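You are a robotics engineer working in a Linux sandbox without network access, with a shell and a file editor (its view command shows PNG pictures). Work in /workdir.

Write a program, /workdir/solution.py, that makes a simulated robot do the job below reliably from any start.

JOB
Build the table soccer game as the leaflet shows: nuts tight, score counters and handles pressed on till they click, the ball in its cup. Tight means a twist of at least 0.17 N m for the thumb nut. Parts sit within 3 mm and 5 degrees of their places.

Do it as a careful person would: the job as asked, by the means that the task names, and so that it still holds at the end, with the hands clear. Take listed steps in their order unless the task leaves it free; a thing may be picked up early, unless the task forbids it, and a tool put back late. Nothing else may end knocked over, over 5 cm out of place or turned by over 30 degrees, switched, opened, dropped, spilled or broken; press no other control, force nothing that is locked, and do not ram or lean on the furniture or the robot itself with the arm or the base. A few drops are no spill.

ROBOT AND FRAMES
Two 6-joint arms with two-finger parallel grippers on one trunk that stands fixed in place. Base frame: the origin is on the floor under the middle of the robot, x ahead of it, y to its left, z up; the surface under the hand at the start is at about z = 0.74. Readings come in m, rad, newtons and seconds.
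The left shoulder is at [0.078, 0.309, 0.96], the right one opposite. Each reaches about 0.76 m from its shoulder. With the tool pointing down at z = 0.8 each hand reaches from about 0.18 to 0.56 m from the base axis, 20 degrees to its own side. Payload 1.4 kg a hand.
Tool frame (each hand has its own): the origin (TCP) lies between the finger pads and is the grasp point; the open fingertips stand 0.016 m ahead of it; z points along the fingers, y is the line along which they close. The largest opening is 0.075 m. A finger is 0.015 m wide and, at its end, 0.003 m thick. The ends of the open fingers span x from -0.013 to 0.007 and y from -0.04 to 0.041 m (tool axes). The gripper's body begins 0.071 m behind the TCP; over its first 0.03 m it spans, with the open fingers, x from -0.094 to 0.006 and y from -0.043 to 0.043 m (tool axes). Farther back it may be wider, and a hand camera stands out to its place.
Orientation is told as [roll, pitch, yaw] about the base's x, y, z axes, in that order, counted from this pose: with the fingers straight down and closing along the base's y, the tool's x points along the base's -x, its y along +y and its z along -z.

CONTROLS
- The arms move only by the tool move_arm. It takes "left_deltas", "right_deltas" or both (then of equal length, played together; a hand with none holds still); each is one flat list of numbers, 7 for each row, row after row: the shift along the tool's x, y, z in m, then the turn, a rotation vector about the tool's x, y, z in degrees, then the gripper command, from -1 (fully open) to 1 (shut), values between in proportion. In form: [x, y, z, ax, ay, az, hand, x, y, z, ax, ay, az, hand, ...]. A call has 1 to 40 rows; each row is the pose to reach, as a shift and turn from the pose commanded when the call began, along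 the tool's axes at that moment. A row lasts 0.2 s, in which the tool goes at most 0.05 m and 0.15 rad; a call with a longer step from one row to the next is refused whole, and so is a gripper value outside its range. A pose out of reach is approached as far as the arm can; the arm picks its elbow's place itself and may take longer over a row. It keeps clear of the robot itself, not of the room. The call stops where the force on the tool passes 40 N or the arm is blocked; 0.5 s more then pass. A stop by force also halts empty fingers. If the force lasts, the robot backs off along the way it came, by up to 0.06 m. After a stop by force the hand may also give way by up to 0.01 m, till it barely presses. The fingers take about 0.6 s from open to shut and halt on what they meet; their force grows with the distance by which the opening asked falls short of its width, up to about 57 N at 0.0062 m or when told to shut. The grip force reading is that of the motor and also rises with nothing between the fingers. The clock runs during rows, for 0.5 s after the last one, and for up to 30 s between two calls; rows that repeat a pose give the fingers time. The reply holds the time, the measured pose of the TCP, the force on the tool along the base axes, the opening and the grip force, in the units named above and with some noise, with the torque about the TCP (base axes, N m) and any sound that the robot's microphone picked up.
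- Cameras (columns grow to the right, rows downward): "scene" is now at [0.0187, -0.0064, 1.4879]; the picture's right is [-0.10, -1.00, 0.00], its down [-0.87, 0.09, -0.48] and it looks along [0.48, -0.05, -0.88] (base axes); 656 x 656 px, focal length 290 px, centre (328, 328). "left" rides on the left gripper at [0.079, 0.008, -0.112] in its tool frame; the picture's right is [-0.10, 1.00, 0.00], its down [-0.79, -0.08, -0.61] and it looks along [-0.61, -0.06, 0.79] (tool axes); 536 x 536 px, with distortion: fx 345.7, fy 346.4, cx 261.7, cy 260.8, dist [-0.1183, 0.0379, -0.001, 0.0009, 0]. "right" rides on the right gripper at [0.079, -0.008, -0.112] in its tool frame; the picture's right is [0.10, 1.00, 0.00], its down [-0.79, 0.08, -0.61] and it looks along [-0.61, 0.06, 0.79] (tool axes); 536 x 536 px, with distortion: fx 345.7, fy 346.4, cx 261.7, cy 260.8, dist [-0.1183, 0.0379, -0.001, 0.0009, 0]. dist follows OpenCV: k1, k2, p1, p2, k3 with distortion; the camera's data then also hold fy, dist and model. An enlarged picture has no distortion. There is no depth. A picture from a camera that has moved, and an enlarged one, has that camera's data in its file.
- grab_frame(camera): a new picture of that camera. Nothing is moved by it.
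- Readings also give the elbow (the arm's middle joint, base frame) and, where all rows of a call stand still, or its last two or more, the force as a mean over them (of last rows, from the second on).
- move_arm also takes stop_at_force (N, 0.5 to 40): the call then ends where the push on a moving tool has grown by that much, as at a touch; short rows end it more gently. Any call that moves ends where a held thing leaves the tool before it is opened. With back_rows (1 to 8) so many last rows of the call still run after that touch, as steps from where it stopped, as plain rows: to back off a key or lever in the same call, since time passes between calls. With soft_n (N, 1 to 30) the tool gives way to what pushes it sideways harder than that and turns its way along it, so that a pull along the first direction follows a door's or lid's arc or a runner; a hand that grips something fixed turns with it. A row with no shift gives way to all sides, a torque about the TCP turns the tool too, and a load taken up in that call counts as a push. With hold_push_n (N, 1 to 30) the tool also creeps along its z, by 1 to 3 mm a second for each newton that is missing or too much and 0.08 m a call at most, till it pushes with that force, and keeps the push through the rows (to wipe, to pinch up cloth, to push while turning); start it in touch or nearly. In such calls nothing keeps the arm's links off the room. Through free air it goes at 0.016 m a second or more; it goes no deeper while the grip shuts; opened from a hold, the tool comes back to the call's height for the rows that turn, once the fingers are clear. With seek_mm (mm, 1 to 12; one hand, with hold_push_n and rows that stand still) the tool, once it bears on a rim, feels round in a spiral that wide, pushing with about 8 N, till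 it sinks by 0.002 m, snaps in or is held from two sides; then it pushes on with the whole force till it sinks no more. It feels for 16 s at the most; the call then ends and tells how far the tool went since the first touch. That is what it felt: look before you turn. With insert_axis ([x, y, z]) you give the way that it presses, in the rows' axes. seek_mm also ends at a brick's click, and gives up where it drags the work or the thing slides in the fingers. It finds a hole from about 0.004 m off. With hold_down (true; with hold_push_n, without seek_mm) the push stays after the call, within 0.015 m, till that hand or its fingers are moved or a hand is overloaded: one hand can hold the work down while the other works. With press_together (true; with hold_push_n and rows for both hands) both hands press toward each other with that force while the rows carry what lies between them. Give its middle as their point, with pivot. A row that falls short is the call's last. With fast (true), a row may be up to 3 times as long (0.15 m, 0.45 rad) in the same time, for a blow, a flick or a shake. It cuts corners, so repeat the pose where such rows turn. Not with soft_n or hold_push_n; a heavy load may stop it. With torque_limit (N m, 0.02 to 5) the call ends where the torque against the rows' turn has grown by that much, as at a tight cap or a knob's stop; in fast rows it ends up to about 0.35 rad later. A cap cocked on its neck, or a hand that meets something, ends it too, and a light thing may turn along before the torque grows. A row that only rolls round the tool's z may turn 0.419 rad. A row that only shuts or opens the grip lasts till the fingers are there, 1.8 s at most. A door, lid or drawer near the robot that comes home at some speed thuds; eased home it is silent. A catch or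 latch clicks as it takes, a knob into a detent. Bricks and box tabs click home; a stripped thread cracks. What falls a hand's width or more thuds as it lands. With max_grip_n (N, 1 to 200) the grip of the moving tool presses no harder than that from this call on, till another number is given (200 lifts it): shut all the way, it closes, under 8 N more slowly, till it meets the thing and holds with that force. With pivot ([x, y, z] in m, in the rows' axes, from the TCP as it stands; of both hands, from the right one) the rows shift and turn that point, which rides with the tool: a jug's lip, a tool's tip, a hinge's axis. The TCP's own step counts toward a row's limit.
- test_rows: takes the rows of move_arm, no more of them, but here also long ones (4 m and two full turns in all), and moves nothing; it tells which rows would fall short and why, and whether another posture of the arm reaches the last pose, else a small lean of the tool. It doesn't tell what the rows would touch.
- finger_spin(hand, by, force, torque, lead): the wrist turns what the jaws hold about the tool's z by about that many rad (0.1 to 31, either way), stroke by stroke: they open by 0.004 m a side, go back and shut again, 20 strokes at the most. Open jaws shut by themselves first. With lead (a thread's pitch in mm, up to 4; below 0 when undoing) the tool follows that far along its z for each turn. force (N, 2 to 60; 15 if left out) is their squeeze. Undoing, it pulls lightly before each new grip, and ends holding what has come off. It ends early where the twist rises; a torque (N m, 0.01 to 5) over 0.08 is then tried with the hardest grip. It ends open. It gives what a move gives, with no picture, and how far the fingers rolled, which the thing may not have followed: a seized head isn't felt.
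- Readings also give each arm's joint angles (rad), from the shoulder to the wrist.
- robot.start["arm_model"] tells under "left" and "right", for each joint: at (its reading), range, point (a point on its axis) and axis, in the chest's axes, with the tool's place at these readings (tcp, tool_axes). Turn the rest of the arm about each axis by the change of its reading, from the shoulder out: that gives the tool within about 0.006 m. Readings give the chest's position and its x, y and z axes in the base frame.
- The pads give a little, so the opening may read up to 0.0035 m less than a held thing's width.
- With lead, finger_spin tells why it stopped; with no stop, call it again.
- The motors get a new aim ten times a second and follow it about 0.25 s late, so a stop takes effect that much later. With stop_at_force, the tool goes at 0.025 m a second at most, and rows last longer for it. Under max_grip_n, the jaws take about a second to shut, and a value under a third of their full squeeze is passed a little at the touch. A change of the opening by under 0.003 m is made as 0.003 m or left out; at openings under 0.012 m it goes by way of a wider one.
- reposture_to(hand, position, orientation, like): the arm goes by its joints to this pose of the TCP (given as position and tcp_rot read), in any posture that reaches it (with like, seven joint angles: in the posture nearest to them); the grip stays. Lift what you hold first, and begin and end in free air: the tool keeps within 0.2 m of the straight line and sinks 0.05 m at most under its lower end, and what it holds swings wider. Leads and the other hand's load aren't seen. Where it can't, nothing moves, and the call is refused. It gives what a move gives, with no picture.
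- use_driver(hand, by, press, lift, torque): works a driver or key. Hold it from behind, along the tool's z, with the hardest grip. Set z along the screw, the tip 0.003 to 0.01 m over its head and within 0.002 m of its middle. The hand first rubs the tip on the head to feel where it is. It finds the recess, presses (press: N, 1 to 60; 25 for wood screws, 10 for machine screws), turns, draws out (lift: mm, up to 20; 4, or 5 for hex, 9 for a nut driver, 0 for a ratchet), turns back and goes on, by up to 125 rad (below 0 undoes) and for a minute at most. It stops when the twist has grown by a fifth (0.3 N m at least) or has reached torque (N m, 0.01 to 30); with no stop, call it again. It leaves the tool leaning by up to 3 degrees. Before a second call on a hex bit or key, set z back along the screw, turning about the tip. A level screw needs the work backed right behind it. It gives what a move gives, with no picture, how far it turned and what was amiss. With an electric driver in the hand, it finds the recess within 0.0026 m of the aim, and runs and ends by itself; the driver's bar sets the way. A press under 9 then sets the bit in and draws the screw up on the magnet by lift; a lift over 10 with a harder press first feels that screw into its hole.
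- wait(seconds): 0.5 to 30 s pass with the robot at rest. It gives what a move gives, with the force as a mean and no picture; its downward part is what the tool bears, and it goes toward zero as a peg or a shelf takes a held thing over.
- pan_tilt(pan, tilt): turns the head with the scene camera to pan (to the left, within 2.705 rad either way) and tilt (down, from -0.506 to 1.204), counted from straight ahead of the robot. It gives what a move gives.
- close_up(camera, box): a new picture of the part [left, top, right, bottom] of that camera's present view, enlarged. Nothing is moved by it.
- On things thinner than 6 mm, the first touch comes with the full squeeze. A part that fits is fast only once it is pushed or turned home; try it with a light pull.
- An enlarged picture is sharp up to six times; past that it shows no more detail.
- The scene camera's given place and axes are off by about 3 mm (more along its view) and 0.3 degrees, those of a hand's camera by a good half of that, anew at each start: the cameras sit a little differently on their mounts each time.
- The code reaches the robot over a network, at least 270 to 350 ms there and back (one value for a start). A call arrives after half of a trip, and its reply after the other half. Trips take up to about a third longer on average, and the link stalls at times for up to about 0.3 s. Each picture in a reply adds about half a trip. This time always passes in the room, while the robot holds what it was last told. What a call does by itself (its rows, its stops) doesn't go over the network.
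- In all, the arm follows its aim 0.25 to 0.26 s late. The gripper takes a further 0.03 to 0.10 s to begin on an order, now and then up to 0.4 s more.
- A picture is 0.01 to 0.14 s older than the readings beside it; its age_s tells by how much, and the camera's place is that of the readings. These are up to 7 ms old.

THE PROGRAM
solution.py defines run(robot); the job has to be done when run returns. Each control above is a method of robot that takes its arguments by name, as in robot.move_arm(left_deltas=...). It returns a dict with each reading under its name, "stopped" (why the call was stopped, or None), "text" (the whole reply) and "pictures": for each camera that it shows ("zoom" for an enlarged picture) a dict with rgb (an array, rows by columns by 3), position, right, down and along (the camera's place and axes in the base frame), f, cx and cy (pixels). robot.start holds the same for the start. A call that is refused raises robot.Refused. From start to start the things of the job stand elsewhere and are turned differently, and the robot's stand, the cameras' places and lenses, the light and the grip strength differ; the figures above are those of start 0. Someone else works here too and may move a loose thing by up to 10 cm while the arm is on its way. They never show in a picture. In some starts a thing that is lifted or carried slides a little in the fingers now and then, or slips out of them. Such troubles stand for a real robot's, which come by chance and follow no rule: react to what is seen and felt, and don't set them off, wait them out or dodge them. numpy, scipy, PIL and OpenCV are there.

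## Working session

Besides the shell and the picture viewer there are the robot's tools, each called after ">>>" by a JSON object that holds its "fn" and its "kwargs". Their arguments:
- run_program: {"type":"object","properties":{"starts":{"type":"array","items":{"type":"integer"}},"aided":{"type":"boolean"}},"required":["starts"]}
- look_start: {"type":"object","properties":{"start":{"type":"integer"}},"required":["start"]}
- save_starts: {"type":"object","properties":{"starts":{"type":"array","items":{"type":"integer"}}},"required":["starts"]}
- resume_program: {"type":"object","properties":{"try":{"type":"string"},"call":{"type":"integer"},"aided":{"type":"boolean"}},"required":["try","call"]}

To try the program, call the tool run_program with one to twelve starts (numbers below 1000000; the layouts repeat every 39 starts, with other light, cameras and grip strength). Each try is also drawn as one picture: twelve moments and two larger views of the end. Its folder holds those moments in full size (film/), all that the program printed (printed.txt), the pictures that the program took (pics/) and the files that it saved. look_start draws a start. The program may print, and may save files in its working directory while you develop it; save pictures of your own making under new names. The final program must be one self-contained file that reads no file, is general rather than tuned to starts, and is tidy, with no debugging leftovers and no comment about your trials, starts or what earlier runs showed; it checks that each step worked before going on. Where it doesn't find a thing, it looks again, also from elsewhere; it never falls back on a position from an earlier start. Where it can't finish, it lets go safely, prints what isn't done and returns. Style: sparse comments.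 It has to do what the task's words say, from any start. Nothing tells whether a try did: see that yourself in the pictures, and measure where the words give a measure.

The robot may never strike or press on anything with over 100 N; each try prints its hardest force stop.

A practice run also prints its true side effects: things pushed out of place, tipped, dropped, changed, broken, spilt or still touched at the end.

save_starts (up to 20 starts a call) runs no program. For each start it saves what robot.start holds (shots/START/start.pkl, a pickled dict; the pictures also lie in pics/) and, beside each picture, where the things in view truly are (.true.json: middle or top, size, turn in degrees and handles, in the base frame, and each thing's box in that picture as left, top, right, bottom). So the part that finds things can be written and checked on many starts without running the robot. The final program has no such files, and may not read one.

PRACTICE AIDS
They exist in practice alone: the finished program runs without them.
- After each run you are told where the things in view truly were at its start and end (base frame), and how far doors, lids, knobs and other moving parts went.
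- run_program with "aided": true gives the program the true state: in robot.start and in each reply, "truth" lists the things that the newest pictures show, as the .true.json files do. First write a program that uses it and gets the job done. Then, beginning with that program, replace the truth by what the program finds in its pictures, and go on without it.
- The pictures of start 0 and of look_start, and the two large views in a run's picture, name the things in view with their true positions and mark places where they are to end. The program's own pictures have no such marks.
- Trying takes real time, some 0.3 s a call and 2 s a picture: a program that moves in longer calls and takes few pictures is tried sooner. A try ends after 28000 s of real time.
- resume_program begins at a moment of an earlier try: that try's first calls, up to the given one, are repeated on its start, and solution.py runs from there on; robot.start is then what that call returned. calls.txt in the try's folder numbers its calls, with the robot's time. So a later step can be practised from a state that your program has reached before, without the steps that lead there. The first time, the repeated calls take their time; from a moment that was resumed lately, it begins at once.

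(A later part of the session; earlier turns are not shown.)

```bash
cd /workdir; cat src/k_job.py
```

```text
# ---------------------------------------------------------------- the job

class Seat:
    """A part's place in the case, and how far (mm and degrees) the part may be off it.

    The part slides in along the way by the depth; it has entered from the catch on, and may be let go the spare
    short of its place or at one of the offsets. The hand leans no more than the lean there.
    """

    def __init__(self, name, kind, place, yaw, travel, leeway, way=-Z, lean=35, offsets=()):
        self.name, self.kind, self.way, self.lean = name, kind, way, lean
        (self.depth, self.catch, self.spare), self.leeway = np.array(travel) * MM, np.array(leeway, float)
        self.local = frame(np.array(place) * MM + Z * FEET * MM, turn(Z * rad(yaw)))
        offsets = [np.eye(4), *offsets]
        self.ends = np.array([self.local @ D @ S for D in offsets for S in kind.twins])
        self.costs = np.repeat([norm(D[:3, 3]) / 0.003 + norm(rotvec(D[:3, :3])) for D in offsets], len(kind.twins))
        self.standoff = self.depth + (0.037 if kind in (HANDLE, BALL) else 0.01)
        self.thing, self.done, self.failures, self.shunned = None, False, 0, []

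    def fitting(self, arms, T):
        """The ends with the case at a pose, and what it costs to lean, come up to them and press with each grip."""
        ends, way = T @ self.ends, T[:3, :3] @ self.way
        W = np.tile(ends[:, None] @ self.kind.grasps, (1, len(arms), 1, 1))
        costs = self.costs[:, None] + np.where(tilt_of(W) > self.lean, np.inf, (tilt_of(W) / 35) ** 2)
        costs += efforts(arms, self.kind, frame(-way * self.standoff) @ ends)
        for end, grip in np.argwhere(np.isfinite(costs) & (self.kind in COUNTERS)):
            central = abs((inv(ends[end]) @ W[end, grip])[1, 3]) < 0.02
            costs[end, grip] += max(32 - arms[grip // len(self.kind.grasps)].strength(W[end, grip], way), 0) / 8 if central else np.inf
        return ends, costs

    def strain(self, T):
        """How badly the case stands for this seat at each of these poses."""
        P, (x, y), yaw = T[:, :3] @ self.local[:, 3], T[:, :2, 3].T, np.arctan2(T[:, 1, 0], T[:, 0, 0])
        skew, ahead = wrap(2 * yaw) / 2, T[:, 0, 0] > 0
        aslant = {side: skew - np.arctan2(*(P - base).T[1::-1]) for side, base in BASE.items()}
        if self.kind is HANDLE:
            cost = ((P[:, 0] - 0.375) / 0.115) ** 6 + ((y + 0.04) / 0.04) ** 2 + (skew / rad(3.5) + 0.2) ** 2
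        elif self.kind is BALL:
            cost = ((x - np.where(ahead, 0.46, 0.35)) / 0.02) ** 2 + ((y + np.where(ahead, 0.03, 0.24)) / 0.04) ** 2 + (skew / rad(10) - 1.2) ** 2
        elif self.kind in RODS:
            cost = stretch(T[:, :3, 3], "left", 0.6) + stretch(P, "right", 0.53) + (aslant["right"] / rad(22)) ** 4
        else:
            far, gain = {RAIL: (0.55, 0), NUT: (0.5, 0), GOAL: (0.5, 0.06)}.get(self.kind, (0.5, 0.02))
            cost = np.minimum(*(stretch(P, side, far + gain * np.minimum(aslant[side] ** 2 / 0.25, 1)) for side in BASE))
            cost += np.exp((0.262 - P[:, 0]) / 0.005) * (self.kind in COUNTERS)
        return cost + sum(4 * np.exp(-np.sum((T - S)[:, :2, 3] ** 2, 1) / 0.02 ** 2 - (wrap(yaw - yaw_of(S)) / 0.15) ** 2) for S in self.shunned)


def stretch(P, side, far):
    """How awkward it is for an arm to work at these points."""
    r = norm(P[:, :2] - BASE[side][:2], axis=1)
    return np.exp((r - far) / 0.008) + np.exp((0.19 - r) / 0.01) + np.exp((0.246 - P[:, 0]) / 0.005)


def slot(kind, x, yaw):
    """A rod's place. It may go in rolled over, but right on its side only with its men's feet toward the middle."""
    rolled = [frame(R=turn(Y * rad(roll) * np.sign(x) * np.cos(rad(yaw)))) for roll in (-60, -30, 30, 60, 90)]
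    return Seat(kind.name, kind, (x, 0, 50), yaw, (7, 4.5, 2.6), (2.5, 15, 2.5, 2, 60, 2), lean=46, offsets=rolled)


def handle_seat(rod):
    """The handle's place with the rod pushed to its stop."""
    x, outward = rod.local[0, 3] / MM, round(rod.local[1, 1])
    seat = Seat(f"handle of the {rod.name}", HANDLE, (x, 146 * outward, 50), 90 - 90 * outward, (20.5, 4, 2), (3, 6, 3, 5, 60, 5), -Y * outward, 10)
    seat.rod = rod
    return seat


def between(A, B, t):
    return frame(A[:3, 3] + t * (B[:3, 3] - A[:3, 3]), A[:3, :3] @ turn(t * rotvec(A[:3, :3].T @ B[:3, :3])))


class Job(Hands):
    """The leaflet's steps, and how each kind of part is fitted."""

    upset = False

    def __init__(self, robot):
        super().__init__(robot)
        goals = [Seat("goal", GOAL, (x, 0, 30), yaw, (44, 3.5, 1.5), (3, 2.5, 2.5, 4, 4, 4)) for x, yaw in ((-154.3, 180), (154.3, 0))]
        reds, blues = [slot(RODS[2], -100, 0), slot(RODS[3], 34, 0)], [slot(RODS[0], -34, 180), slot(RODS[1], 100, 180)]
        rails = [Seat("side rail", RAIL, (0, y, 60), 0, (24, 4, 1.5), (2.5, 2.5, 2.5, 5, 1, 1)) for y in (89, -89)]
        nuts = [Seat("thumb nut", NUT, (x, y, 78), 0, (6, 2.8, 2.6), (2.5, 2.5, 4, 8, 8, 360)) for x in (-132, 132) for y in (89, -89)]
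        counters = [Seat(kind.name, kind, (x, 0, 55.5), 0, (7, 2.5, 3.5), (2.5, 2.5, 2.5, 3, 5, 3), lean=16) for kind, x in zip(COUNTERS, (-144, 144))]
        cup = Seat("ball", BALL, (*CUP, 43.5), 0, (0, -5, 6), (3, 3, 4, 360, 360, 360), lean=50, offsets=[frame(Z * h * MM) for h in (4, 8, 12, 16)])
        self.steps = [goals, reds, blues, rails, nuts, counters, [handle_seat(rod) for rod in reds + blues], [cup]]

    def seats(self):
        return [seat for step in self.steps for seat in step]

    def loose_parts(self, kind=None):
        seated = [seat.thing for seat in self.seats()]
        return [t for t in self.things if t not in seated and t.kind in (*LOOSE, *RODS) and kind in (None, t.kind)]

    def build(self):
        self.survey()
        checkpoint(self, True)
        for step in self.steps:
            self.work_through(step)

    def work_through(self, step):
        """Fills a step's seats: of two slots the farther first, else the handiest. One that keeps failing has to wait."""
        def urgency(seat):
            if seat.kind in RODS:
                return seat.failures, -put(self.case.pose, seat.local[:3, 3])[0]
            return seat.failures, seat.strain(self.case.pose[None])[0]

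        while not all(seat.done for seat in step):
            seat = min((seat for seat in step if not seat.done), key=urgency)
            if seat.failures > 8 or self.overdue():
                raise Trouble(f"the {seat.name} could not be fitted")
            self.complete(seat)

    def complete(self, seat):
        """Has up to three goes at a seat."""
        for _ in range(3):
            try:
                if self.upset:
                    self.regroup()
                    self.upset = False
                if seat.failures in (3, 5, 7):
                    seat.shunned.append(self.case.pose)
                for stray in self.loose_parts():
                    if stray.base is self.case and stray.kind not in (seat.kind, *RODS) and seat.failures < 3:
                        self.set_aside(stray)
                self.bring_case(seat)
                if seat.thing is None:
                    if seat.kind in (*RODS, HANDLE) and seat.failures < 3:
                        self.clear(distance_from(footprint([(seat.kind.body, self.case.pose @ seat.local)])) < 0.01)
                    self.mount(seat)
                if seat.kind is NUT:
                    self.screw(seat)
                if seat.kind is HANDLE:
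                    self.clamp(seat)
                    self.centre(seat)
                seat.done = True
                log("DONE", seat.name)
                checkpoint(self)
                return
            except Trouble as trouble:
                log("TROUBLE", trouble)
                print(f"{seat.name}: {trouble}")
                seat.failures, self.upset = seat.failures + 1, True

    # ------------------------------------------------------------ moving the case

    def barred(self, T):
        """The cells that must be free for the case, with all that is on it, to be dragged to a pose and used there."""
        swept = footprint([(CASE.body, between(self.case.pose, T, t)) for t in np.linspace(0, 1, 9)])
        riders = [(seat.kind.body, T @ inv(self.case.pose) @ seat.thing.pose) for seat in self.seats() if seat.thing]
        return (distance_from(swept | footprint(riders)) < 0.01) | (distance_from(footprint([(CASE.body, T)])) < 0.02)

    def in_the_way(self, barred):
        return [t for t in self.loose_parts() if t.base is None and t.kind is not RING and barred[cells(put(t.pose, t.body.p))].any()]

    def shoving(self, T):
        """For each of these poses, how hard the case would crowd the ring or the rack on its way there."""
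        start, costs = self.case.pose, 0
        spots = [(t.pose[:3, 3], 0.028) for t in self.things if t.kind is RING] + [(p, 0.1) for p in self.rack.box()[::2]]
        share = np.linspace(0, 1, 9)[:, None]
        spin = np.exp(-1j * (yaw_of(start) + share * wrap(np.arctan2(T[:, 1, 0], T[:, 0, 0]) - yaw_of(start))))
        for point, margin in spots:
            p = spin * ((point - start[:3, 3] - share[..., None] * (T - start)[:, :3, 3]) @ [1, 1j, 0])
            clear = np.maximum(np.abs(p.real) - 0.176, np.abs(p.imag) - 0.095)
            costs += (np.maximum(np.minimum(margin, clear[0]) - clear.min(0), 0) / 0.003) ** 2
        return costs

    def choose_stand(self, seat):
        """Where the case should stand for a seat, and if it can for later ones: on the table, with little to clear away."""
        start, inland = self.case.pose, distance_from(~self.table)
        T = np.array([flat(0, 0, yaw + np.pi * (start[0, 0] < 0)) for yaw in rad(range(-42, 43, 3))])
        places = GROUND[84:184:2, 152:320:4].reshape(-1, 1, 3)
        T = np.tile(T, (len(places), 1, 1, 1))
        T[..., :3, 3] = places
        footing = np.min([inland[cells(T @ np.r_[foot * MM, 1])] for foot in box(-130, 130, -75, 75, 0, 0)[0]], 0)
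        T, footing = T[footing > 0.003], footing[footing > 0.003]
        costs = seat.strain(T) + sum(np.minimum(other.strain(T) / 1.5, 1) ** 2 for other in self.seats() if not other.done and other is not seat)
        costs += self.shoving(T) + np.exp((0.007 - footing) / 0.003) + 0.5 * ~self.table[cells(T @ seat.local[:, 3])]
        costs += 2 * norm((T - start)[:, :2, 3], axis=1) + 0.6 * norm((T - start)[:, :2, 0], axis=1)
        best = np.inf, start
        order = np.argsort(costs)
        for i in np.r_[order[:100], order[100:1000:5], order[1000:10000:30]]:
            if costs[i] < best[0]:
                clearing = sum({RAIL: 1.5, BALL: 1.2}.get(t.kind, 0.7) + 10 * t.stuck for t in self.in_the_way(self.barred(T[i])))
                best = min(best, (costs[i] + clearing, T[i]), key=lambda offer: offer[0])
        log("stand", seat.name, round(best[0], 1), best[1][:2, 3] * 1000, round(np.degrees(yaw_of(best[1]))), seat.strain(np.array([start, best[1]])))
        return best[1]

    def bring_case(self, seat):
        case = self.case
        if seat.strain(case.pose[None])[0] < 1.5:
            return
        stand, rise = self.choose_stand(seat), MM
        for _ in range(5):
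            off, (now, then) = gap(stand, case.pose), seat.strain(np.array([case.pose, stand]))
            if now < then + 1 or norm(off[:2]) + 0.15 * abs(off[5]) < 0.005:
                return
            self.clear(self.barred(stand) | CRAMPED)
            if self.in_the_way(self.barred(stand)):
                raise Trouble("the way for the case could not be cleared")
            riders = [seat.thing for seat in self.seats()]
            hop = route(self.arms, self.room(case), case, (stand[None], [0]), there=self.room(case, *riders))
            if hop is None:
                raise Trouble("the case cannot be gripped")
            if self.take(case, hop):
                start, off = case.pose, gap(case.pose, stand)
                steps = int(norm(off[:2]) / 0.015 + abs(off[5]) / 0.06) + 1
                poses = [shifted(between(start, stand, t / steps), Z * (rise if t < steps else MM)) @ inv(case.local)
                         for t in range(1, steps + 1)]
                if not self.haul(hop.arm, poses, 3 * unit((poses[0] - hop.arm.pose)[:3, 3])):
                    rise = 0.009
                case.move(CASE.settled(case.pose))
                self.let_go(hop.arm, hop.openings[1])
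            self.find_case()
            log("case off", mmd(gap(stand, case.pose)))

    def removal(self, thing, barred=False):
        """A carry that takes a thing to a free spot, if there is one."""
        placed, _, costs = free_spots(thing.kind, self.taken(thing) | barred)
        return route(self.arms, self.room(thing), thing, (placed, costs + 4 * norm(placed[:, :3, 3] - BASE["right"], axis=1)))

    def set_aside(self, thing, barred=False):
        """Has a go at taking a thing to a free spot. False if there is no way to."""
        hop = self.removal(thing, barred)
        if hop and self.take(thing, hop):
            self.lay(thing, hop.pose, hop.openings[1])
        return hop is not None

    def loosen(self, things, barred=False):
        """Makes one of these things easier to grip, by dragging it or by taking a neighbour away. False if it cannot."""
        around = distance_from(footprint([(thing.body, thing.pose) for thing in things])) < 0.09
        neighbours = [thing for thing in self.in_the_way(around) if thing not in things]
        return any(self.fetch(thing) for thing in things) or any(self.set_aside(thing, barred | around) for thing in neighbours)

    def clear(self, barred):
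        """Takes the loose parts off these cells, as far as it can."""
        for _ in range(30):
            in_way = self.in_the_way(barred)
            if not any(self.set_aside(thing, barred) for thing in in_way) and not self.loosen(in_way, barred):
                break
        for thing in in_way:
            thing.stuck = True

    # ------------------------------------------------------------ putting parts in their places

    def stopovers(self, thing):
        """Where a thing may be set down on its way: a rod in the empty slots, the rest on the table."""
        if thing.kind not in RODS:
            return [], free_spots(thing.kind, self.taken(thing))
        used = [t.local[0, 3] / MM for t in self.things if t.kind in RODS and t.base is self.case and t is not thing]
        slots = [slot(thing.kind, x, yaw) for x in SLOTS for yaw in (0, 180) if all(abs(x - u) > 10 for u in used)]
        slots, placed, costs = zip(*((seat, *end) for seat in slots for end in zip(*seat.fitting(self.arms, self.case.pose))))
        return slots, (np.array(placed), self.case.pose @ np.array([seat.local for seat in slots]), np.array(costs) + 1)

    def mount(self, seat):
        """Brings a part of the right kind to its seat, in as many carries as it takes."""
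        for _ in range(16):
            parts = [thing for thing in self.loose_parts(seat.kind) if thing.doubts < 5]
            parts, offers = parts or [self.hunt(seat.kind, self.case.pose[:3, 3])], []
            for thing in parts:
                slots, stops = self.stopovers(thing)
                hop = route(self.arms, self.room(thing), thing, seat.fitting(self.arms, CASE.settled(self.case.pose)), stops)
                if hop:
                    offers.append((hop, thing, slots))
            if not offers:
                if not self.loosen([thing for thing in parts if (thing.kind not in RODS or not thing.base) and not self.removal(thing)]):
                    seat.shunned.append(self.case.pose)
                    raise Trouble("it cannot be brought to its place")
                continue
            hop, thing, slots = min(offers, key=lambda offer: offer[0].cost + offer[1].doubts)
            if self.fumbles > 2 and thing.base is None and self.fetch(thing):
                continue
            if not thing.faced:
                self.face(thing)
            elif not self.take(thing, hop):
                continue
            elif hop.stop < 0:
                if self.insert(thing, seat, hop):
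                    seat.thing = thing
                    return
            elif slots:
                self.insert(thing, slots[hop.stop], hop)
            else:
                self.lay(thing, hop.pose, hop.openings[1])
        raise Trouble("it does not stay in its place")

    def insert(self, thing, seat, hop):
        """Puts the thing in the hand into a seat and lets go. True if it then shows there."""
        arm, way = hop.arm, self.case.pose[:3, :3] @ seat.way
        local = min(seat.ends, key=lambda local: norm(gap(self.case.pose @ local, hop.pose)))
        before = shifted(self.case.pose @ local @ inv(thing.local), -way * (seat.standoff + 0.002))
        self.travel(arm, arm.lifted(before, 0))
        self.sight(arm, thing)
        askew = seat.kind is RAIL and (thing.score < 0.55 or norm(gap(inv(hop.grasp), thing.local)[3:]) > 0.12)
        home = not askew and self.enter(thing, seat, local) and self.slide(thing, seat, local)
        if home and seat.kind in COUNTERS:
            home = thing.fast = self.press({arm: way}, min(arm.strength(arm.pose, way), 36))
        if not home and arm.holding():
            self.misses.append(hop.pose @ hop.grasp)
            thing.faced, thing.doubts = seat.kind not in (GOAL, HANDLE), 1
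            arm.glide(arm.lifted(before, 0), 0.3)
            raise Trouble("it did not go in")
        thing.move(thing.pose, self.case)
        self.let_go(arm, hop.openings[1])
        if self.seated(thing, seat, self.sight(arm, thing), 0.68) or thing.fast or self.inspect(thing, seat):
            return thing.fast or seat.kind not in COUNTERS
        if not self.locate(thing):
            self.recover(thing)
        return False

    def seated(self, thing, seat, views, least=0.45):
        """Measures a part that should lie in a seat, and tells whether it does."""
        local = min((seat.local @ S for S in seat.kind.twins), key=lambda local: norm(gap(self.case.pose @ local, thing.pose)))
        spread = np.minimum(seat.leeway, 12) * 0.6
        found, *wider = (self.measure(thing, views[::-1], loose(k * spread[:3], k * spread[3:]), self.case.pose @ local) for k in (1, 3))
        found = max(found, *wider, key=lambda fit: fit.score + 0.06 * (fit is found))
        thing.move(found.pose, self.case)
        off = gap(local, thing.local)
        log("seated", seat.name, mmd(off), round(found.score, 2))
        return found.score > least and np.all(np.abs(np.r_[off[:3] / MM, np.degrees(off[3:])]) < seat.leeway)

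    def inspect(self, thing, seat):
        """Looks at a seat from above."""
        arm = self.overlook(put(self.case.pose, seat.local[:3, 3]), 0.27)[0].arm
        return self.seated(thing, seat, self.sight(arm, thing))

    # ------------------------------------------------------------ nuts and handles

    def screw(self, seat):
        """Turns a nut down stroke by stroke, till the wrist lags by the twist that it meets or the hardest grip slips."""
        nut, home = seat.thing, shifted(seat.local, -Z * 0.006)
        arm, poses = stroke(self.arms, self.room(nut), put(self.case.pose, home[:3, 3]))
        if arm is None:
            raise Trouble("it cannot be turned")
        log("stroke", arm.side, len(poses) * 6, tilt_of(poses[0]).round())
        height, lags, bias, slips = (nut.local - home)[2, 3], [0.6], np.zeros(3), 0
        arm.opening = 0.042
        self.travel(arm, arm.lifted(frame(nut.pose[:3, 3]) @ poses[0], 0.025))
        for count in range(1100 // len(poses)):
            W = frame(put(self.case.pose, home[:3, 3] + Z * np.clip(height, 0, 0.006))) @ poses
            if count:
                back = np.array([arm.reading_for(shifted(T, Z * 0.007)) for T in W])
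                arm.follow(arm.paced([arm.q, *back[norm(back - arm.q, axis=1).argmin()::-1]], 2.4), rest=0, fast=True)
            for _ in range(3):
                arm.peck(shifted(W[0], -bias), -Z)
                miss = (arm.pose - W[0])[:3, 3]
                bias += 0.7 * np.clip(miss, -0.004, 0.004)
                if norm(miss) < 0.0018:
                    break
            twist, slipped = arm.twist([arm.reading_for(T) for T in W], -2 * Z * (height > 0.0035), lags)
            found = self.measure(nut, self.sight(arm, nut)[::-1], loose([1, 1, 2], [1, 1, 0]), self.case.pose @ shifted(home, Z * height))
            nut.move(found.pose, self.case)
            height = (nut.local - home)[2, 3]
            log("  stroke", count, "miss", miss * 1000, "twist %.2f slipped %d height %.1f score %.2f" % (twist, slipped, height * 1000, found.score))
            if found.score < 0.4 and slipped:
                seat.thing = None
                raise Trouble("it came off")
            slips += (slipped or twist > 0.17) and height < 0.003
            if twist > TIGHT and height < 0.003 or slips > 5:
                return
        if twist < 0.1 and height < 0.003 and not slipped:
            self.overturn(seat)
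        raise Trouble("it does not get tight")

    def overturn(self, seat):
        """Takes off a nut that spins on the rail, as it does upside down, and stands it on its rim."""
        nut, seat.thing = seat.thing, None
        upended = nut.pose @ frame(R=HALF["x"])
        for S in NUT.twins:
            nut.move(upended @ S, self.case)
            if self.set_aside(nut):
                return

    def clamp(self, seat):
        """Squeezes a handle onto its rod between the shut fingers of both hands."""
        if seat.thing.fast:
            return
        rod, x, outward = seat.rod.thing, seat.local[0, 3], -seat.way[1]
        rod.move(self.case.pose @ shifted(seat.rod.local, seat.way * 0.012), self.case)
        faces = [((x, -0.098 * outward, 0.0645), -seat.way, -0.12), (put(seat.thing.local, Y * 0.031), seat.way, 0.02)]
        loads, limit = {}, 38
        for point, way, slope in faces:
            way = self.case.pose[:3, :3] @ way
            arm = self.left if way[1] < 0 else self.right
            T, force = poke(arm, self.room(), put(self.case.pose, point), way)
            if T is None:
                raise Trouble("it cannot be pressed")
            local, bias = inv(self.case.pose) @ T, np.zeros(3)
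            arm.opening = 0
            self.travel(arm, shifted(T, -0.02 * way), alone=not loads)
            self.sight(arm, seat.thing)
            for _ in range(5):
                T = shifted(self.case.pose @ local, -0.003 * way)
                arm.peck(shifted(T, -bias), way)
                miss = (arm.pose - T)[:3, 3]
                bias += 0.8 * miss
                log("  poke", arm.side, round(force), miss * 1000)
                if norm(miss) < 0.002:
                    break
            loads[arm], limit = unit(way + Z * slope), min(limit, force)
        seat.thing.fast = self.press(loads, limit)
        for arm, way in loads.items():
            arm.glide(shifted(arm.pose, -0.015 * way), 0.4, rest=0)
            self.let_go(arm, 0)
        self.find_case()
        if not seat.thing.fast:
            raise Trouble("it did not click")

    def centre(self, seat):
        """Draws a rod back to the middle by its handle, which also shows that the handle holds."""
        handle, rod = seat.thing, seat.rod.thing
        for _ in range(5):
            handle.move(rod.pose @ frame(Y * 0.1575), rod)
            if abs(rod.local[1, 3]) < 0.0025:
                return
            shift = -rod.local[1, 3] * self.case.pose[:3, 1]
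            hop = route(self.arms, self.room(handle), handle, (shifted(handle.pose, shift)[None], [0]))
            if hop and self.take(handle, hop):
                self.haul(hop.arm, [shifted(hop.arm.pose, shift * share) for share in (0.6, 1)], unit(shift))
                handle.move(handle.pose, self.case)
                self.let_go(hop.arm, hop.openings[1])
            self.inspect(rod, seat.rod)

    def finish(self):
        """Sets down what the hands hold, and takes them out of the way."""
        for arm in sorted(self.arms, key=lambda arm: self.load(arm) is None):
            try:
                if self.load(arm) and arm.holding():
                    self.put_down(self.load(arm))
            except Trouble:
                arm.glide(shifted(arm.pose, Z * (TABLE - self.load(arm).box()[:, 2].min())), 0.3, stop_at_force=8)
            if self.load(arm):
                self.things.remove(self.load(arm))
            try:
                self.let_go(arm, arm.opening or OPEN)
                self.park(arm)
            except Trouble as trouble:
                print(f"The {arm.side} arm could not be parked: {trouble}")


def run(robot):
    job = Job(robot)
    try:
        job.build()
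    except Trouble as trouble:
        print(f"Stopped, as {trouble}.")
    job.finish()
    missing = [seat.name for seat in job.seats() if not seat.done]
    print("Not done: " + ", ".join(missing) if missing else "The game is built.")
```

```bash
cd /workdir; cat src/h_scene.py
```

```text
# ---------------------------------------------------------------- the scene

CRUISE = 0.11
PATIENCE = 7500
PARK = {"left": frame((0.28, 0.42, 0.97), DOWN), "right": frame((0.28, -0.42, 0.97), DOWN)}
REACH = np.minimum(*(norm(CELLS - base[:2], axis=2) for base in BASE.values()))
CRAMPED = CELLS[..., 0] < 0.2
BLOCK = Body([box(-150, 150, -95, 95, -1, 58)], step=100)


def cells(P):
    return tuple(np.moveaxis(np.clip(np.rint((P[..., :2] - CORNER) / CELL).astype(int), 0, np.array(GRID) - 1), -1, 0))


def footprint(bodies):
    mask = np.zeros(GRID, np.uint8)
    for body, T, *_ in bodies:
        cv2.fillConvexPoly(mask, cv2.convexHull(np.int32((put(T, body.corners)[:, 1::-1] - CORNER[::-1]) / CELL + 0.5)), 1)
    return mask > 0


def distance_from(mask):
    return cv2.distanceTransform(np.uint8(~mask), cv2.DIST_L2, 5) * CELL


class Thing:
    """A body whose pose is kept relative to what carries it: a hand, another thing or nothing."""

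    def __init__(self, kind, pose, base=None):
        self.kind, self.body = kind, kind.body
        self.move(pose, base)
        self.gripped = self.rested = self.score = None
        self.faced, self.fast, self.stuck, self.doubts = kind not in (GOAL, HANDLE), False, False, 0

    def move(self, pose, base=None):
        self.base, self.local = base, pose if base is None else inv(base.pose) @ pose

    @property
    def pose(self):
        return self.local if self.base is None else self.base.pose @ self.local

    @property
    def perched(self):
        """Whether it rests on something other than the table."""
        return self.base is not None or norm(put(self.pose - self.kind.settled(self.pose), self.body.corners), axis=1).max() > 0.007

    def buried(self):
        """Whether its pose cannot be true, as it would lie within the table or what carries it."""
        sunk = put(self.pose, self.body.corners)[:, 2].min() < TABLE - 0.01
        return sunk or self.base is not None and self.base.body.distance(put(self.local, self.body.p)).min() < -0.004

    def box(self, margin=0.0):
        return put(self.pose, list(itertools.product(*zip(self.body.low - margin, self.body.high + margin))))


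class Room:
    """What a hand or a part could run into, and the hand poses at which something went amiss."""

    def __init__(self, things, heights, misses):
        self.things, self.heights, self.misses = [(t.body, inv(t.pose), t.box(0.02)) for t in things], heights, misses
        self.points = np.concatenate([put(t.pose, t.body.p) for t in things])

    def missed(self, W):
        return sum(1 for M in self.misses if norm(W[:3, 3] - M[:3, 3]) < 0.025 and norm(W[:3, :3] - M[:3, :3]) < 0.4)

    def around(self, body, T):
        """The clearance of a body, up to 0.02 m, from all but the table."""
        P = put(T, np.r_[body.p, body.corners])
        tall = self.heights[cells(P)]
        least = np.min(P[:, 2] - TABLE - tall, initial=0.02, where=tall > 0)
        for other, back, bounds in self.things:
            near = P[np.all((P > bounds.min(0)) & (P < bounds.max(0)), 1)]
            if len(near):
                least = min(least, other.distance(put(back, near)).min())
        near = put(inv(T), self.points[self.points[:, 2] > P[:, 2].min() - 0.01])
        near = near[np.all((near > body.low - 0.02) & (near < body.high + 0.02), 1)]
        return min(least, body.distance(near).min()) if len(near) else least

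    def over(self, body, T):
        """The clearance of a body that is lifted from here."""
        return min(self.around(body, shifted(T, Z * rise)) for rise in (0.02, 0.04, 0.06))


class Scene:
    """What is known of the table, and the ways to move over it and learn more."""

    def __init__(self, robot):
        self.arms = self.left, self.right = Arm(robot, "left"), Arm(robot, "right")
        self.calibration = Calibration(self.arms)
        self.things, self.album, self.misses, self.ghosts = [], [], [], []
        self.table = CELLS[..., 0] > 0.15
        self.heights = np.float32((CELLS[..., 0] > 0.7) | (CELLS[..., 1] > 0.52)) * 0.22

    def other(self, arm):
        return self.right if arm is self.left else self.left

    def overdue(self):
        return max(arm.reply["time"] for arm in self.arms) > PATIENCE

    def bodies(self, *but):
        return [(thing.body, thing.pose, 2 * MM) for thing in self.things if thing not in but]

    def room(self, *but):
        return Room([thing for thing in self.things if thing not in but], self.heights, self.misses)

    def look(self, arm, points=None):
        picture = arm.snap(points)
        screens = [(hand_at(round(arm.width / MM), False), arm.pose, 2 * MM), *self.other(arm).bulk()]
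        view = View(picture, arm.pose @ arm.eye, screens, self.bodies(), self.table, arm.shade)
        view.arm, view.q, arm.shade = arm, arm.q, view.shade
        return view

    def headroom(self, T, points, skyline=None):
        """How far these points of the tool stay above a skyline, or above the cruising height and all that is tall."""
        P = put(T, points)
        least = np.maximum(CRUISE, self.heights[cells(P)] + 0.02) if skyline is None else skyline[cells(P)]
        return (P[:, 2] - TABLE - least).min()

    def skyline(self, load):
        """The heights at which a load is carried: clear of all things, yet low, so that a slip does little harm."""
        slopes = [thing.box()[:, 2].max() - TABLE - np.maximum(distance_from(footprint([(thing.body, thing.pose)])) - 0.02, 0)
                  for thing in self.things if thing is not load]
        return np.max([self.heights + 0.008, *slopes], 0) + 0.022

    def load(self, arm):
        """What a hand should be holding, if anything."""
        return next((thing for thing in self.things if thing.base is arm), None)

    def travel(self, arm, T, rest=2, alone=True):
        """Up, across and down to a pose; if alone, with the other arm out of the way."""
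        def raised(T):
            for _ in range(2):
                T = arm.lifted(T, max(extra - self.headroom(T, points, skyline), 0))
            return T

        if alone:
            self.park(self.other(arm))
        load, points, skyline, pace = self.load(arm), np.r_[arm.hand.corners, arm.hand.p[::3]], None, 1.0
        if load:
            sagging = [put(frame(R=turn(Y * angle)) @ load.local, load.body.p[::3]) for angle in (-0.18, 0.18)]
            points, skyline = np.concatenate([points, *sagging]), self.skyline(load)
            pace = 0.35 if load.kind is BALL else 0.75
        for extra in (0, 0.04):
            if not arm.exact:
                arm.glide(raised(arm.pose))
                arm.anchor()
            A, A2, B2 = arm.pose, raised(arm.pose), raised(T)
            poses = np.array([raised(arm.pose_at(q)) for q in np.linspace(*map(arm.reading_for, (A2, B2)), 18)])
            heights = poses[:, 2, 3]
            dips = np.minimum(np.maximum.accumulate(heights), np.maximum.accumulate(heights[::-1])[::-1]) - heights
            path = arm.paced([arm.reading_for(arm.lifted(*lift)) for lift in zip(poses, dips)], pace)
            if norm(gap(A, A2)) > 0.003:
                path = arm.paced(arm.shaft(A, A2), pace) + path
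            if norm(gap(T, B2)) > 0.003:
                path += arm.paced(arm.shaft(T, B2)[::-1], pace)
            if arm.follow(path, rest=rest):
                return
            if load and not arm.holding():
                raise Trouble(f"the {load.kind.name} was dropped")
        raise Trouble("a move was cut short")

    def visit(self, arm, T):
        """Takes an empty hand toward a viewpoint, and looks from where it has got to."""
        arm.opening = OPEN
        with contextlib.suppress(Trouble):
            self.travel(arm, T)
        return self.look(arm)

    def park(self, arm):
        if norm(gap(arm.pose, PARK[arm.side])[:3]) > 0.05:
            self.travel(arm, PARK[arm.side], 0, False)

    def nearest(self, point):
        """The arms with empty hands, the handiest for a point first."""
        free = [arm for arm in self.arms if self.load(arm) is None]
        return sorted(free, key=lambda arm: norm(BASE[arm.side] - point) + 0.2 * norm(arm.pose[:3, 3] - point))

    def overlook(self, point, distance, count=1, arms=None, slants=(0, 15, 30, 45, 55)):
        """Takes an empty hand to look at a point, from so many sides."""
        views = []
        for farther, arm in itertools.product((1, 1.4, 2), arms or self.nearest(point)):
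            for T in arm.viewpoints(point, distance * farther, slants):
                apart = all(norm((T @ arm.eye - view.pose)[:3, 3]) > 0.4 * distance for view in views)
                if len(views) < count and apart and self.headroom(T, hand_at(75).corners) > -0.015:
                    views.append(self.visit(arm, T))
            if views:
                return views
        raise Trouble("a place cannot be looked at")

    # ------------------------------------------------------------ the first survey

    def discover(self, arm, kind, places):
        """Looks for a landmark from here, and then over each of these places."""
        for place in [None, *places]:
            view = self.overlook(np.array([*place, TABLE]), 0.36, 1, [arm], (15, 30))[0] if place else self.look(arm)
            self.album.append(view)
            found = find_landmark(view, kind)
            if found.score > 0.6 and found.count > 250:
                thing = Thing(kind, found.pose)
                thing.mark = self.calibration.landmark(found.pose)
                self.things.append(thing)
                self.sighted(view, found, thing)
                return thing
        raise Trouble(f"the {kind.name} was not found")

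    def sighted(self, view, found, landmark):
        self.calibration.add(view, found, landmark.mark)
        for thing in self.things:
            thing.move(self.calibration.pose(thing.mark))
        for view in self.album:
            view.pose = view.arm.pose_at(view.q) @ view.arm.eye

    def calibrate(self, arm, count):
        """Looks at the landmarks from the postures that tell most about the arm's errors."""
        calibration, done = self.calibration, []
        for _ in range(count):
            offers = []
            for thing, (distance, x) in itertools.product(self.things, ((0.25, -0.08), (0.3, 0.04), (0.38, 0), (0.45, 0))):
                for T in arm.viewpoints(thing.pose[:3, 3] + [x, 0, 0.03], distance, (0, 20, 40, 55), range(-180, 180, 30)):
                    q = arm.reading_for(T)
                    if self.headroom(T, arm.hand.corners) > 0.03 and all(np.abs(q - p).max() > 0.35 for p in done):
                        A, noise = calibration.linear(arm, q, thing.pose, thing.mark)
                        news = np.linalg.solve(noise + loose(0.3, 0.1), A @ calibration.spread @ A.T)
                        offers.append((np.linalg.slogdet(np.eye(6) + news)[1] - 0.6 * np.abs(q - arm.q).max(), T, thing))
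            if not offers:
                return
            _, T, thing = max(offers, key=lambda offer: offer[0])
            done.append(arm.reading_for(T))
            view = self.visit(arm, T)
            self.album.append(view)
            found = fit([view], thing.body, thing.pose, calibration.doubt(view, thing.pose, thing.mark))
            if found.score < 0.62:
                found = max(found, find_landmark(view, thing.kind), key=lambda f: f.score)
            if found.score > 0.6 and found.count > 150:
                self.sighted(view, found, thing)

    def sweep(self, arm, wanted, most, before=(), distance=0.31):
        """Yields views that between them cover the wanted cells, as far as this arm can see them."""
        def covered(eye):
            q = put(inv(eye), P)
            far, (x, y) = norm(q, axis=1), q[:, :2].T / np.abs(q[:, 2])
            shown = (q[:, 2] > 0) & (np.abs(x) < 0.7) & (y > -0.72) & (y < -0.08) & (far < 0.47) & (eye[2, 3] - TABLE > 0.62 * far)
            q = put(back, P[shown])
            shown[shown] = BLOCK.inside(q) | ~BLOCK.hides(q, put(back, eye[:3, 3]), 0)
            return shown

        P, back = GROUND[::8, ::8][wanted[::8, ::8]], inv(self.case.pose)
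        enough = min(12, 0.15 * len(P))
        for view in before:
            P = P[~covered(view.pose)]
        targets = np.unique(np.round(P / 0.1), axis=0) * [0.1, 0.1, 0] + Z * TABLE
        T = np.array([T for p in targets for T in arm.viewpoints(p, distance, (5, 25, 40), range(-180, 180, 45))
                      if self.headroom(T, arm.hand.corners) > 0.01])
        covers = np.array([covered(t @ arm.eye) for t in T])
        for _ in range(most if len(T) else 0):
            best = np.argmax(covers.sum(1) / (1.5 + np.abs(joints(arm.side, T) - arm.q).max(1)))
            if covers[best].sum() <= enough:
                return
            covers = covers[:, ~covers[best]]
            yield self.visit(arm, T[best])

    def survey(self):
        wanted = self.table & (REACH < 0.76) & (np.abs(CELLS[..., 1]) < 0.62)
        self.park(self.left)
        self.case = self.discover(self.right, CASE, [(0.45, -0.15), (0.45, -0.35), (0.45, 0)])
        self.calibrate(self.right, 7)
        self.album += self.sweep(self.right, wanted & (CELLS[..., 1] < 0), 8, self.album)
        self.park(self.right)
        rack = self.discover(self.left, FULL_RACK, [(0.42, 0.42), (0.58, 0.42), (0.45, 0.2)])
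        self.calibrate(self.left, 9)
        self.album += self.sweep(self.left, wanted, 8, self.album)
        self.rack = Thing(RACK, rack.pose)
        self.things = [self.case, self.rack]
        self.things += [Thing(kind, rack.pose @ frame(np.array([x, 0, 45]) * MM), self.rack) for kind, x in zip(RODS, RACKED)]
        chart = Chart(self.album, self.bodies())
        self.map_table(chart)
        self.collect(chart)
        self.map_heights(chart)

    def map_table(self, chart):
        """Finds the table's near right corner: the right angle that takes in the most bare wood and the least else."""
        gain = np.where(footprint(self.bodies()), 0, chart.layer() - 0.4)[:240, :420]
        best = -np.inf
        for yaw in rad(np.arange(-10, 10, 0.25)):
            turned = np.int32((CELLS @ turn(Z * yaw)[:2, :2] - CORNER) / CELL + 100.5)
            sums = np.zeros(np.add(GRID, 200))
            np.add.at(sums, tuple(turned[:240, :420].reshape(-1, 2).T), gain.ravel())
            sums = sums[::-1, ::-1].cumsum(0).cumsum(1)[::-1, ::-1]
            if sums.max() > best:
                best, self.table = sums.max(), np.all(turned >= np.unravel_index(sums.argmax(), sums.shape), 2)

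    def map_heights(self, chart):
        """Carves the space over unexplained cells wherever a view looked through it at the bare table."""
        x, y = np.moveaxis(CELLS, -1, 0)
        margins = (x > 0.64) & (y > -0.45) | (x > 0.28) & (y > self.rack.pose[1, 3])
        solid = margins & (chart.layer() < 0.4) & (distance_from(footprint(self.bodies())) > 0.03)
        through = [cv2.erode(np.uint8(view.bare & free), np.ones((5, 5))) for view, free in zip(chart.views, chart.free)]
        heights = np.zeros(GRID, np.float32)
        for level in np.arange(0.02, 0.25, 0.02):
            for view, mask in zip(chart.views, through):
                if view.pose[2, 3] > TABLE + level + 0.03:
                    ahead = (GROUND + Z * level - view.pose[:3, 3]) @ view.pose[:3, 2] > 0.03
                    solid &= ~(ahead & (view.from_above(mask, level) > 0.9))
            heights[cv2.morphologyEx(np.uint8(solid), cv2.MORPH_OPEN, np.ones((5, 5))) > 0] = level + 0.02
        self.heights = cv2.dilate(heights, np.ones((7, 7)))

    def candidates(self, chart, kind, count, barred, rests=None, floors=(0.0,)):
        """Things of a kind that a chart may show, each with its worth from 0 to 1."""
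        offers, base, props = [], chart.base, footprint(chart.known * (rests is None))
        allowed = (distance_from(footprint([(base.body, base.pose)]) if base else self.table) < 0.01) & ~barred
        for floor in floors:
            spots = [spot for spot in chart.spot(kind, rests, 0.15 if kind is GOAL else 0.4, 200, floor) if allowed[cells(spot[1][:3, 3])]]
            spots = spots[:count * (1 + (kind is GOAL))]
            if kind is GOAL and rests is None:
                spots += [(likeness, frame(T[:3, 3], HALF["z"] @ T[:3, :3])) for likeness, T in spots if abs(T[2, 0]) > 0.7]
            for likeness, T in spots:
                touches = (props & footprint([(kind.body, T)])).any()
                for propped in [floor > 0.02] if base else [False] * (not floor) + [True] * int(touches):
                    found, overlap = chart.examine(kind, T, propped)
                    thing = Thing(kind, found.pose if base or propped else kind.settled(found.pose), base)
                    if found.score > (0.45 if base else 0.3) and overlap > 0.43 and thing.perched >= propped and not thing.buried():
                        offers.append(((0.6 if kind is GOAL else likeness) * found.score * overlap, thing))
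        return offers

    def collect(self, chart):
        """Adds the loose things that the first survey shows."""
        offers = [offer for kind, count in LOOSE.items() for offer in self.candidates(chart, kind, count + 14, REACH > 0.78, [0])]
        added = []
        for worth, thing in sorted(offers, key=lambda offer: -offer[0]):
            own = footprint([(thing.body, thing.pose)])
            shared = (own & footprint([(t.body, t.pose) for t in added])).sum() / own.sum()
            if worth > 0.12 and shared < 0.25 and sum(t.kind is thing.kind for t in added) < LOOSE[thing.kind]:
                added.append(thing)
                log("found", thing.kind.name, thing.pose[:2, 3] * 1000, round(np.degrees(yaw_of(thing.pose))), round(worth, 2))
        self.things += added
```

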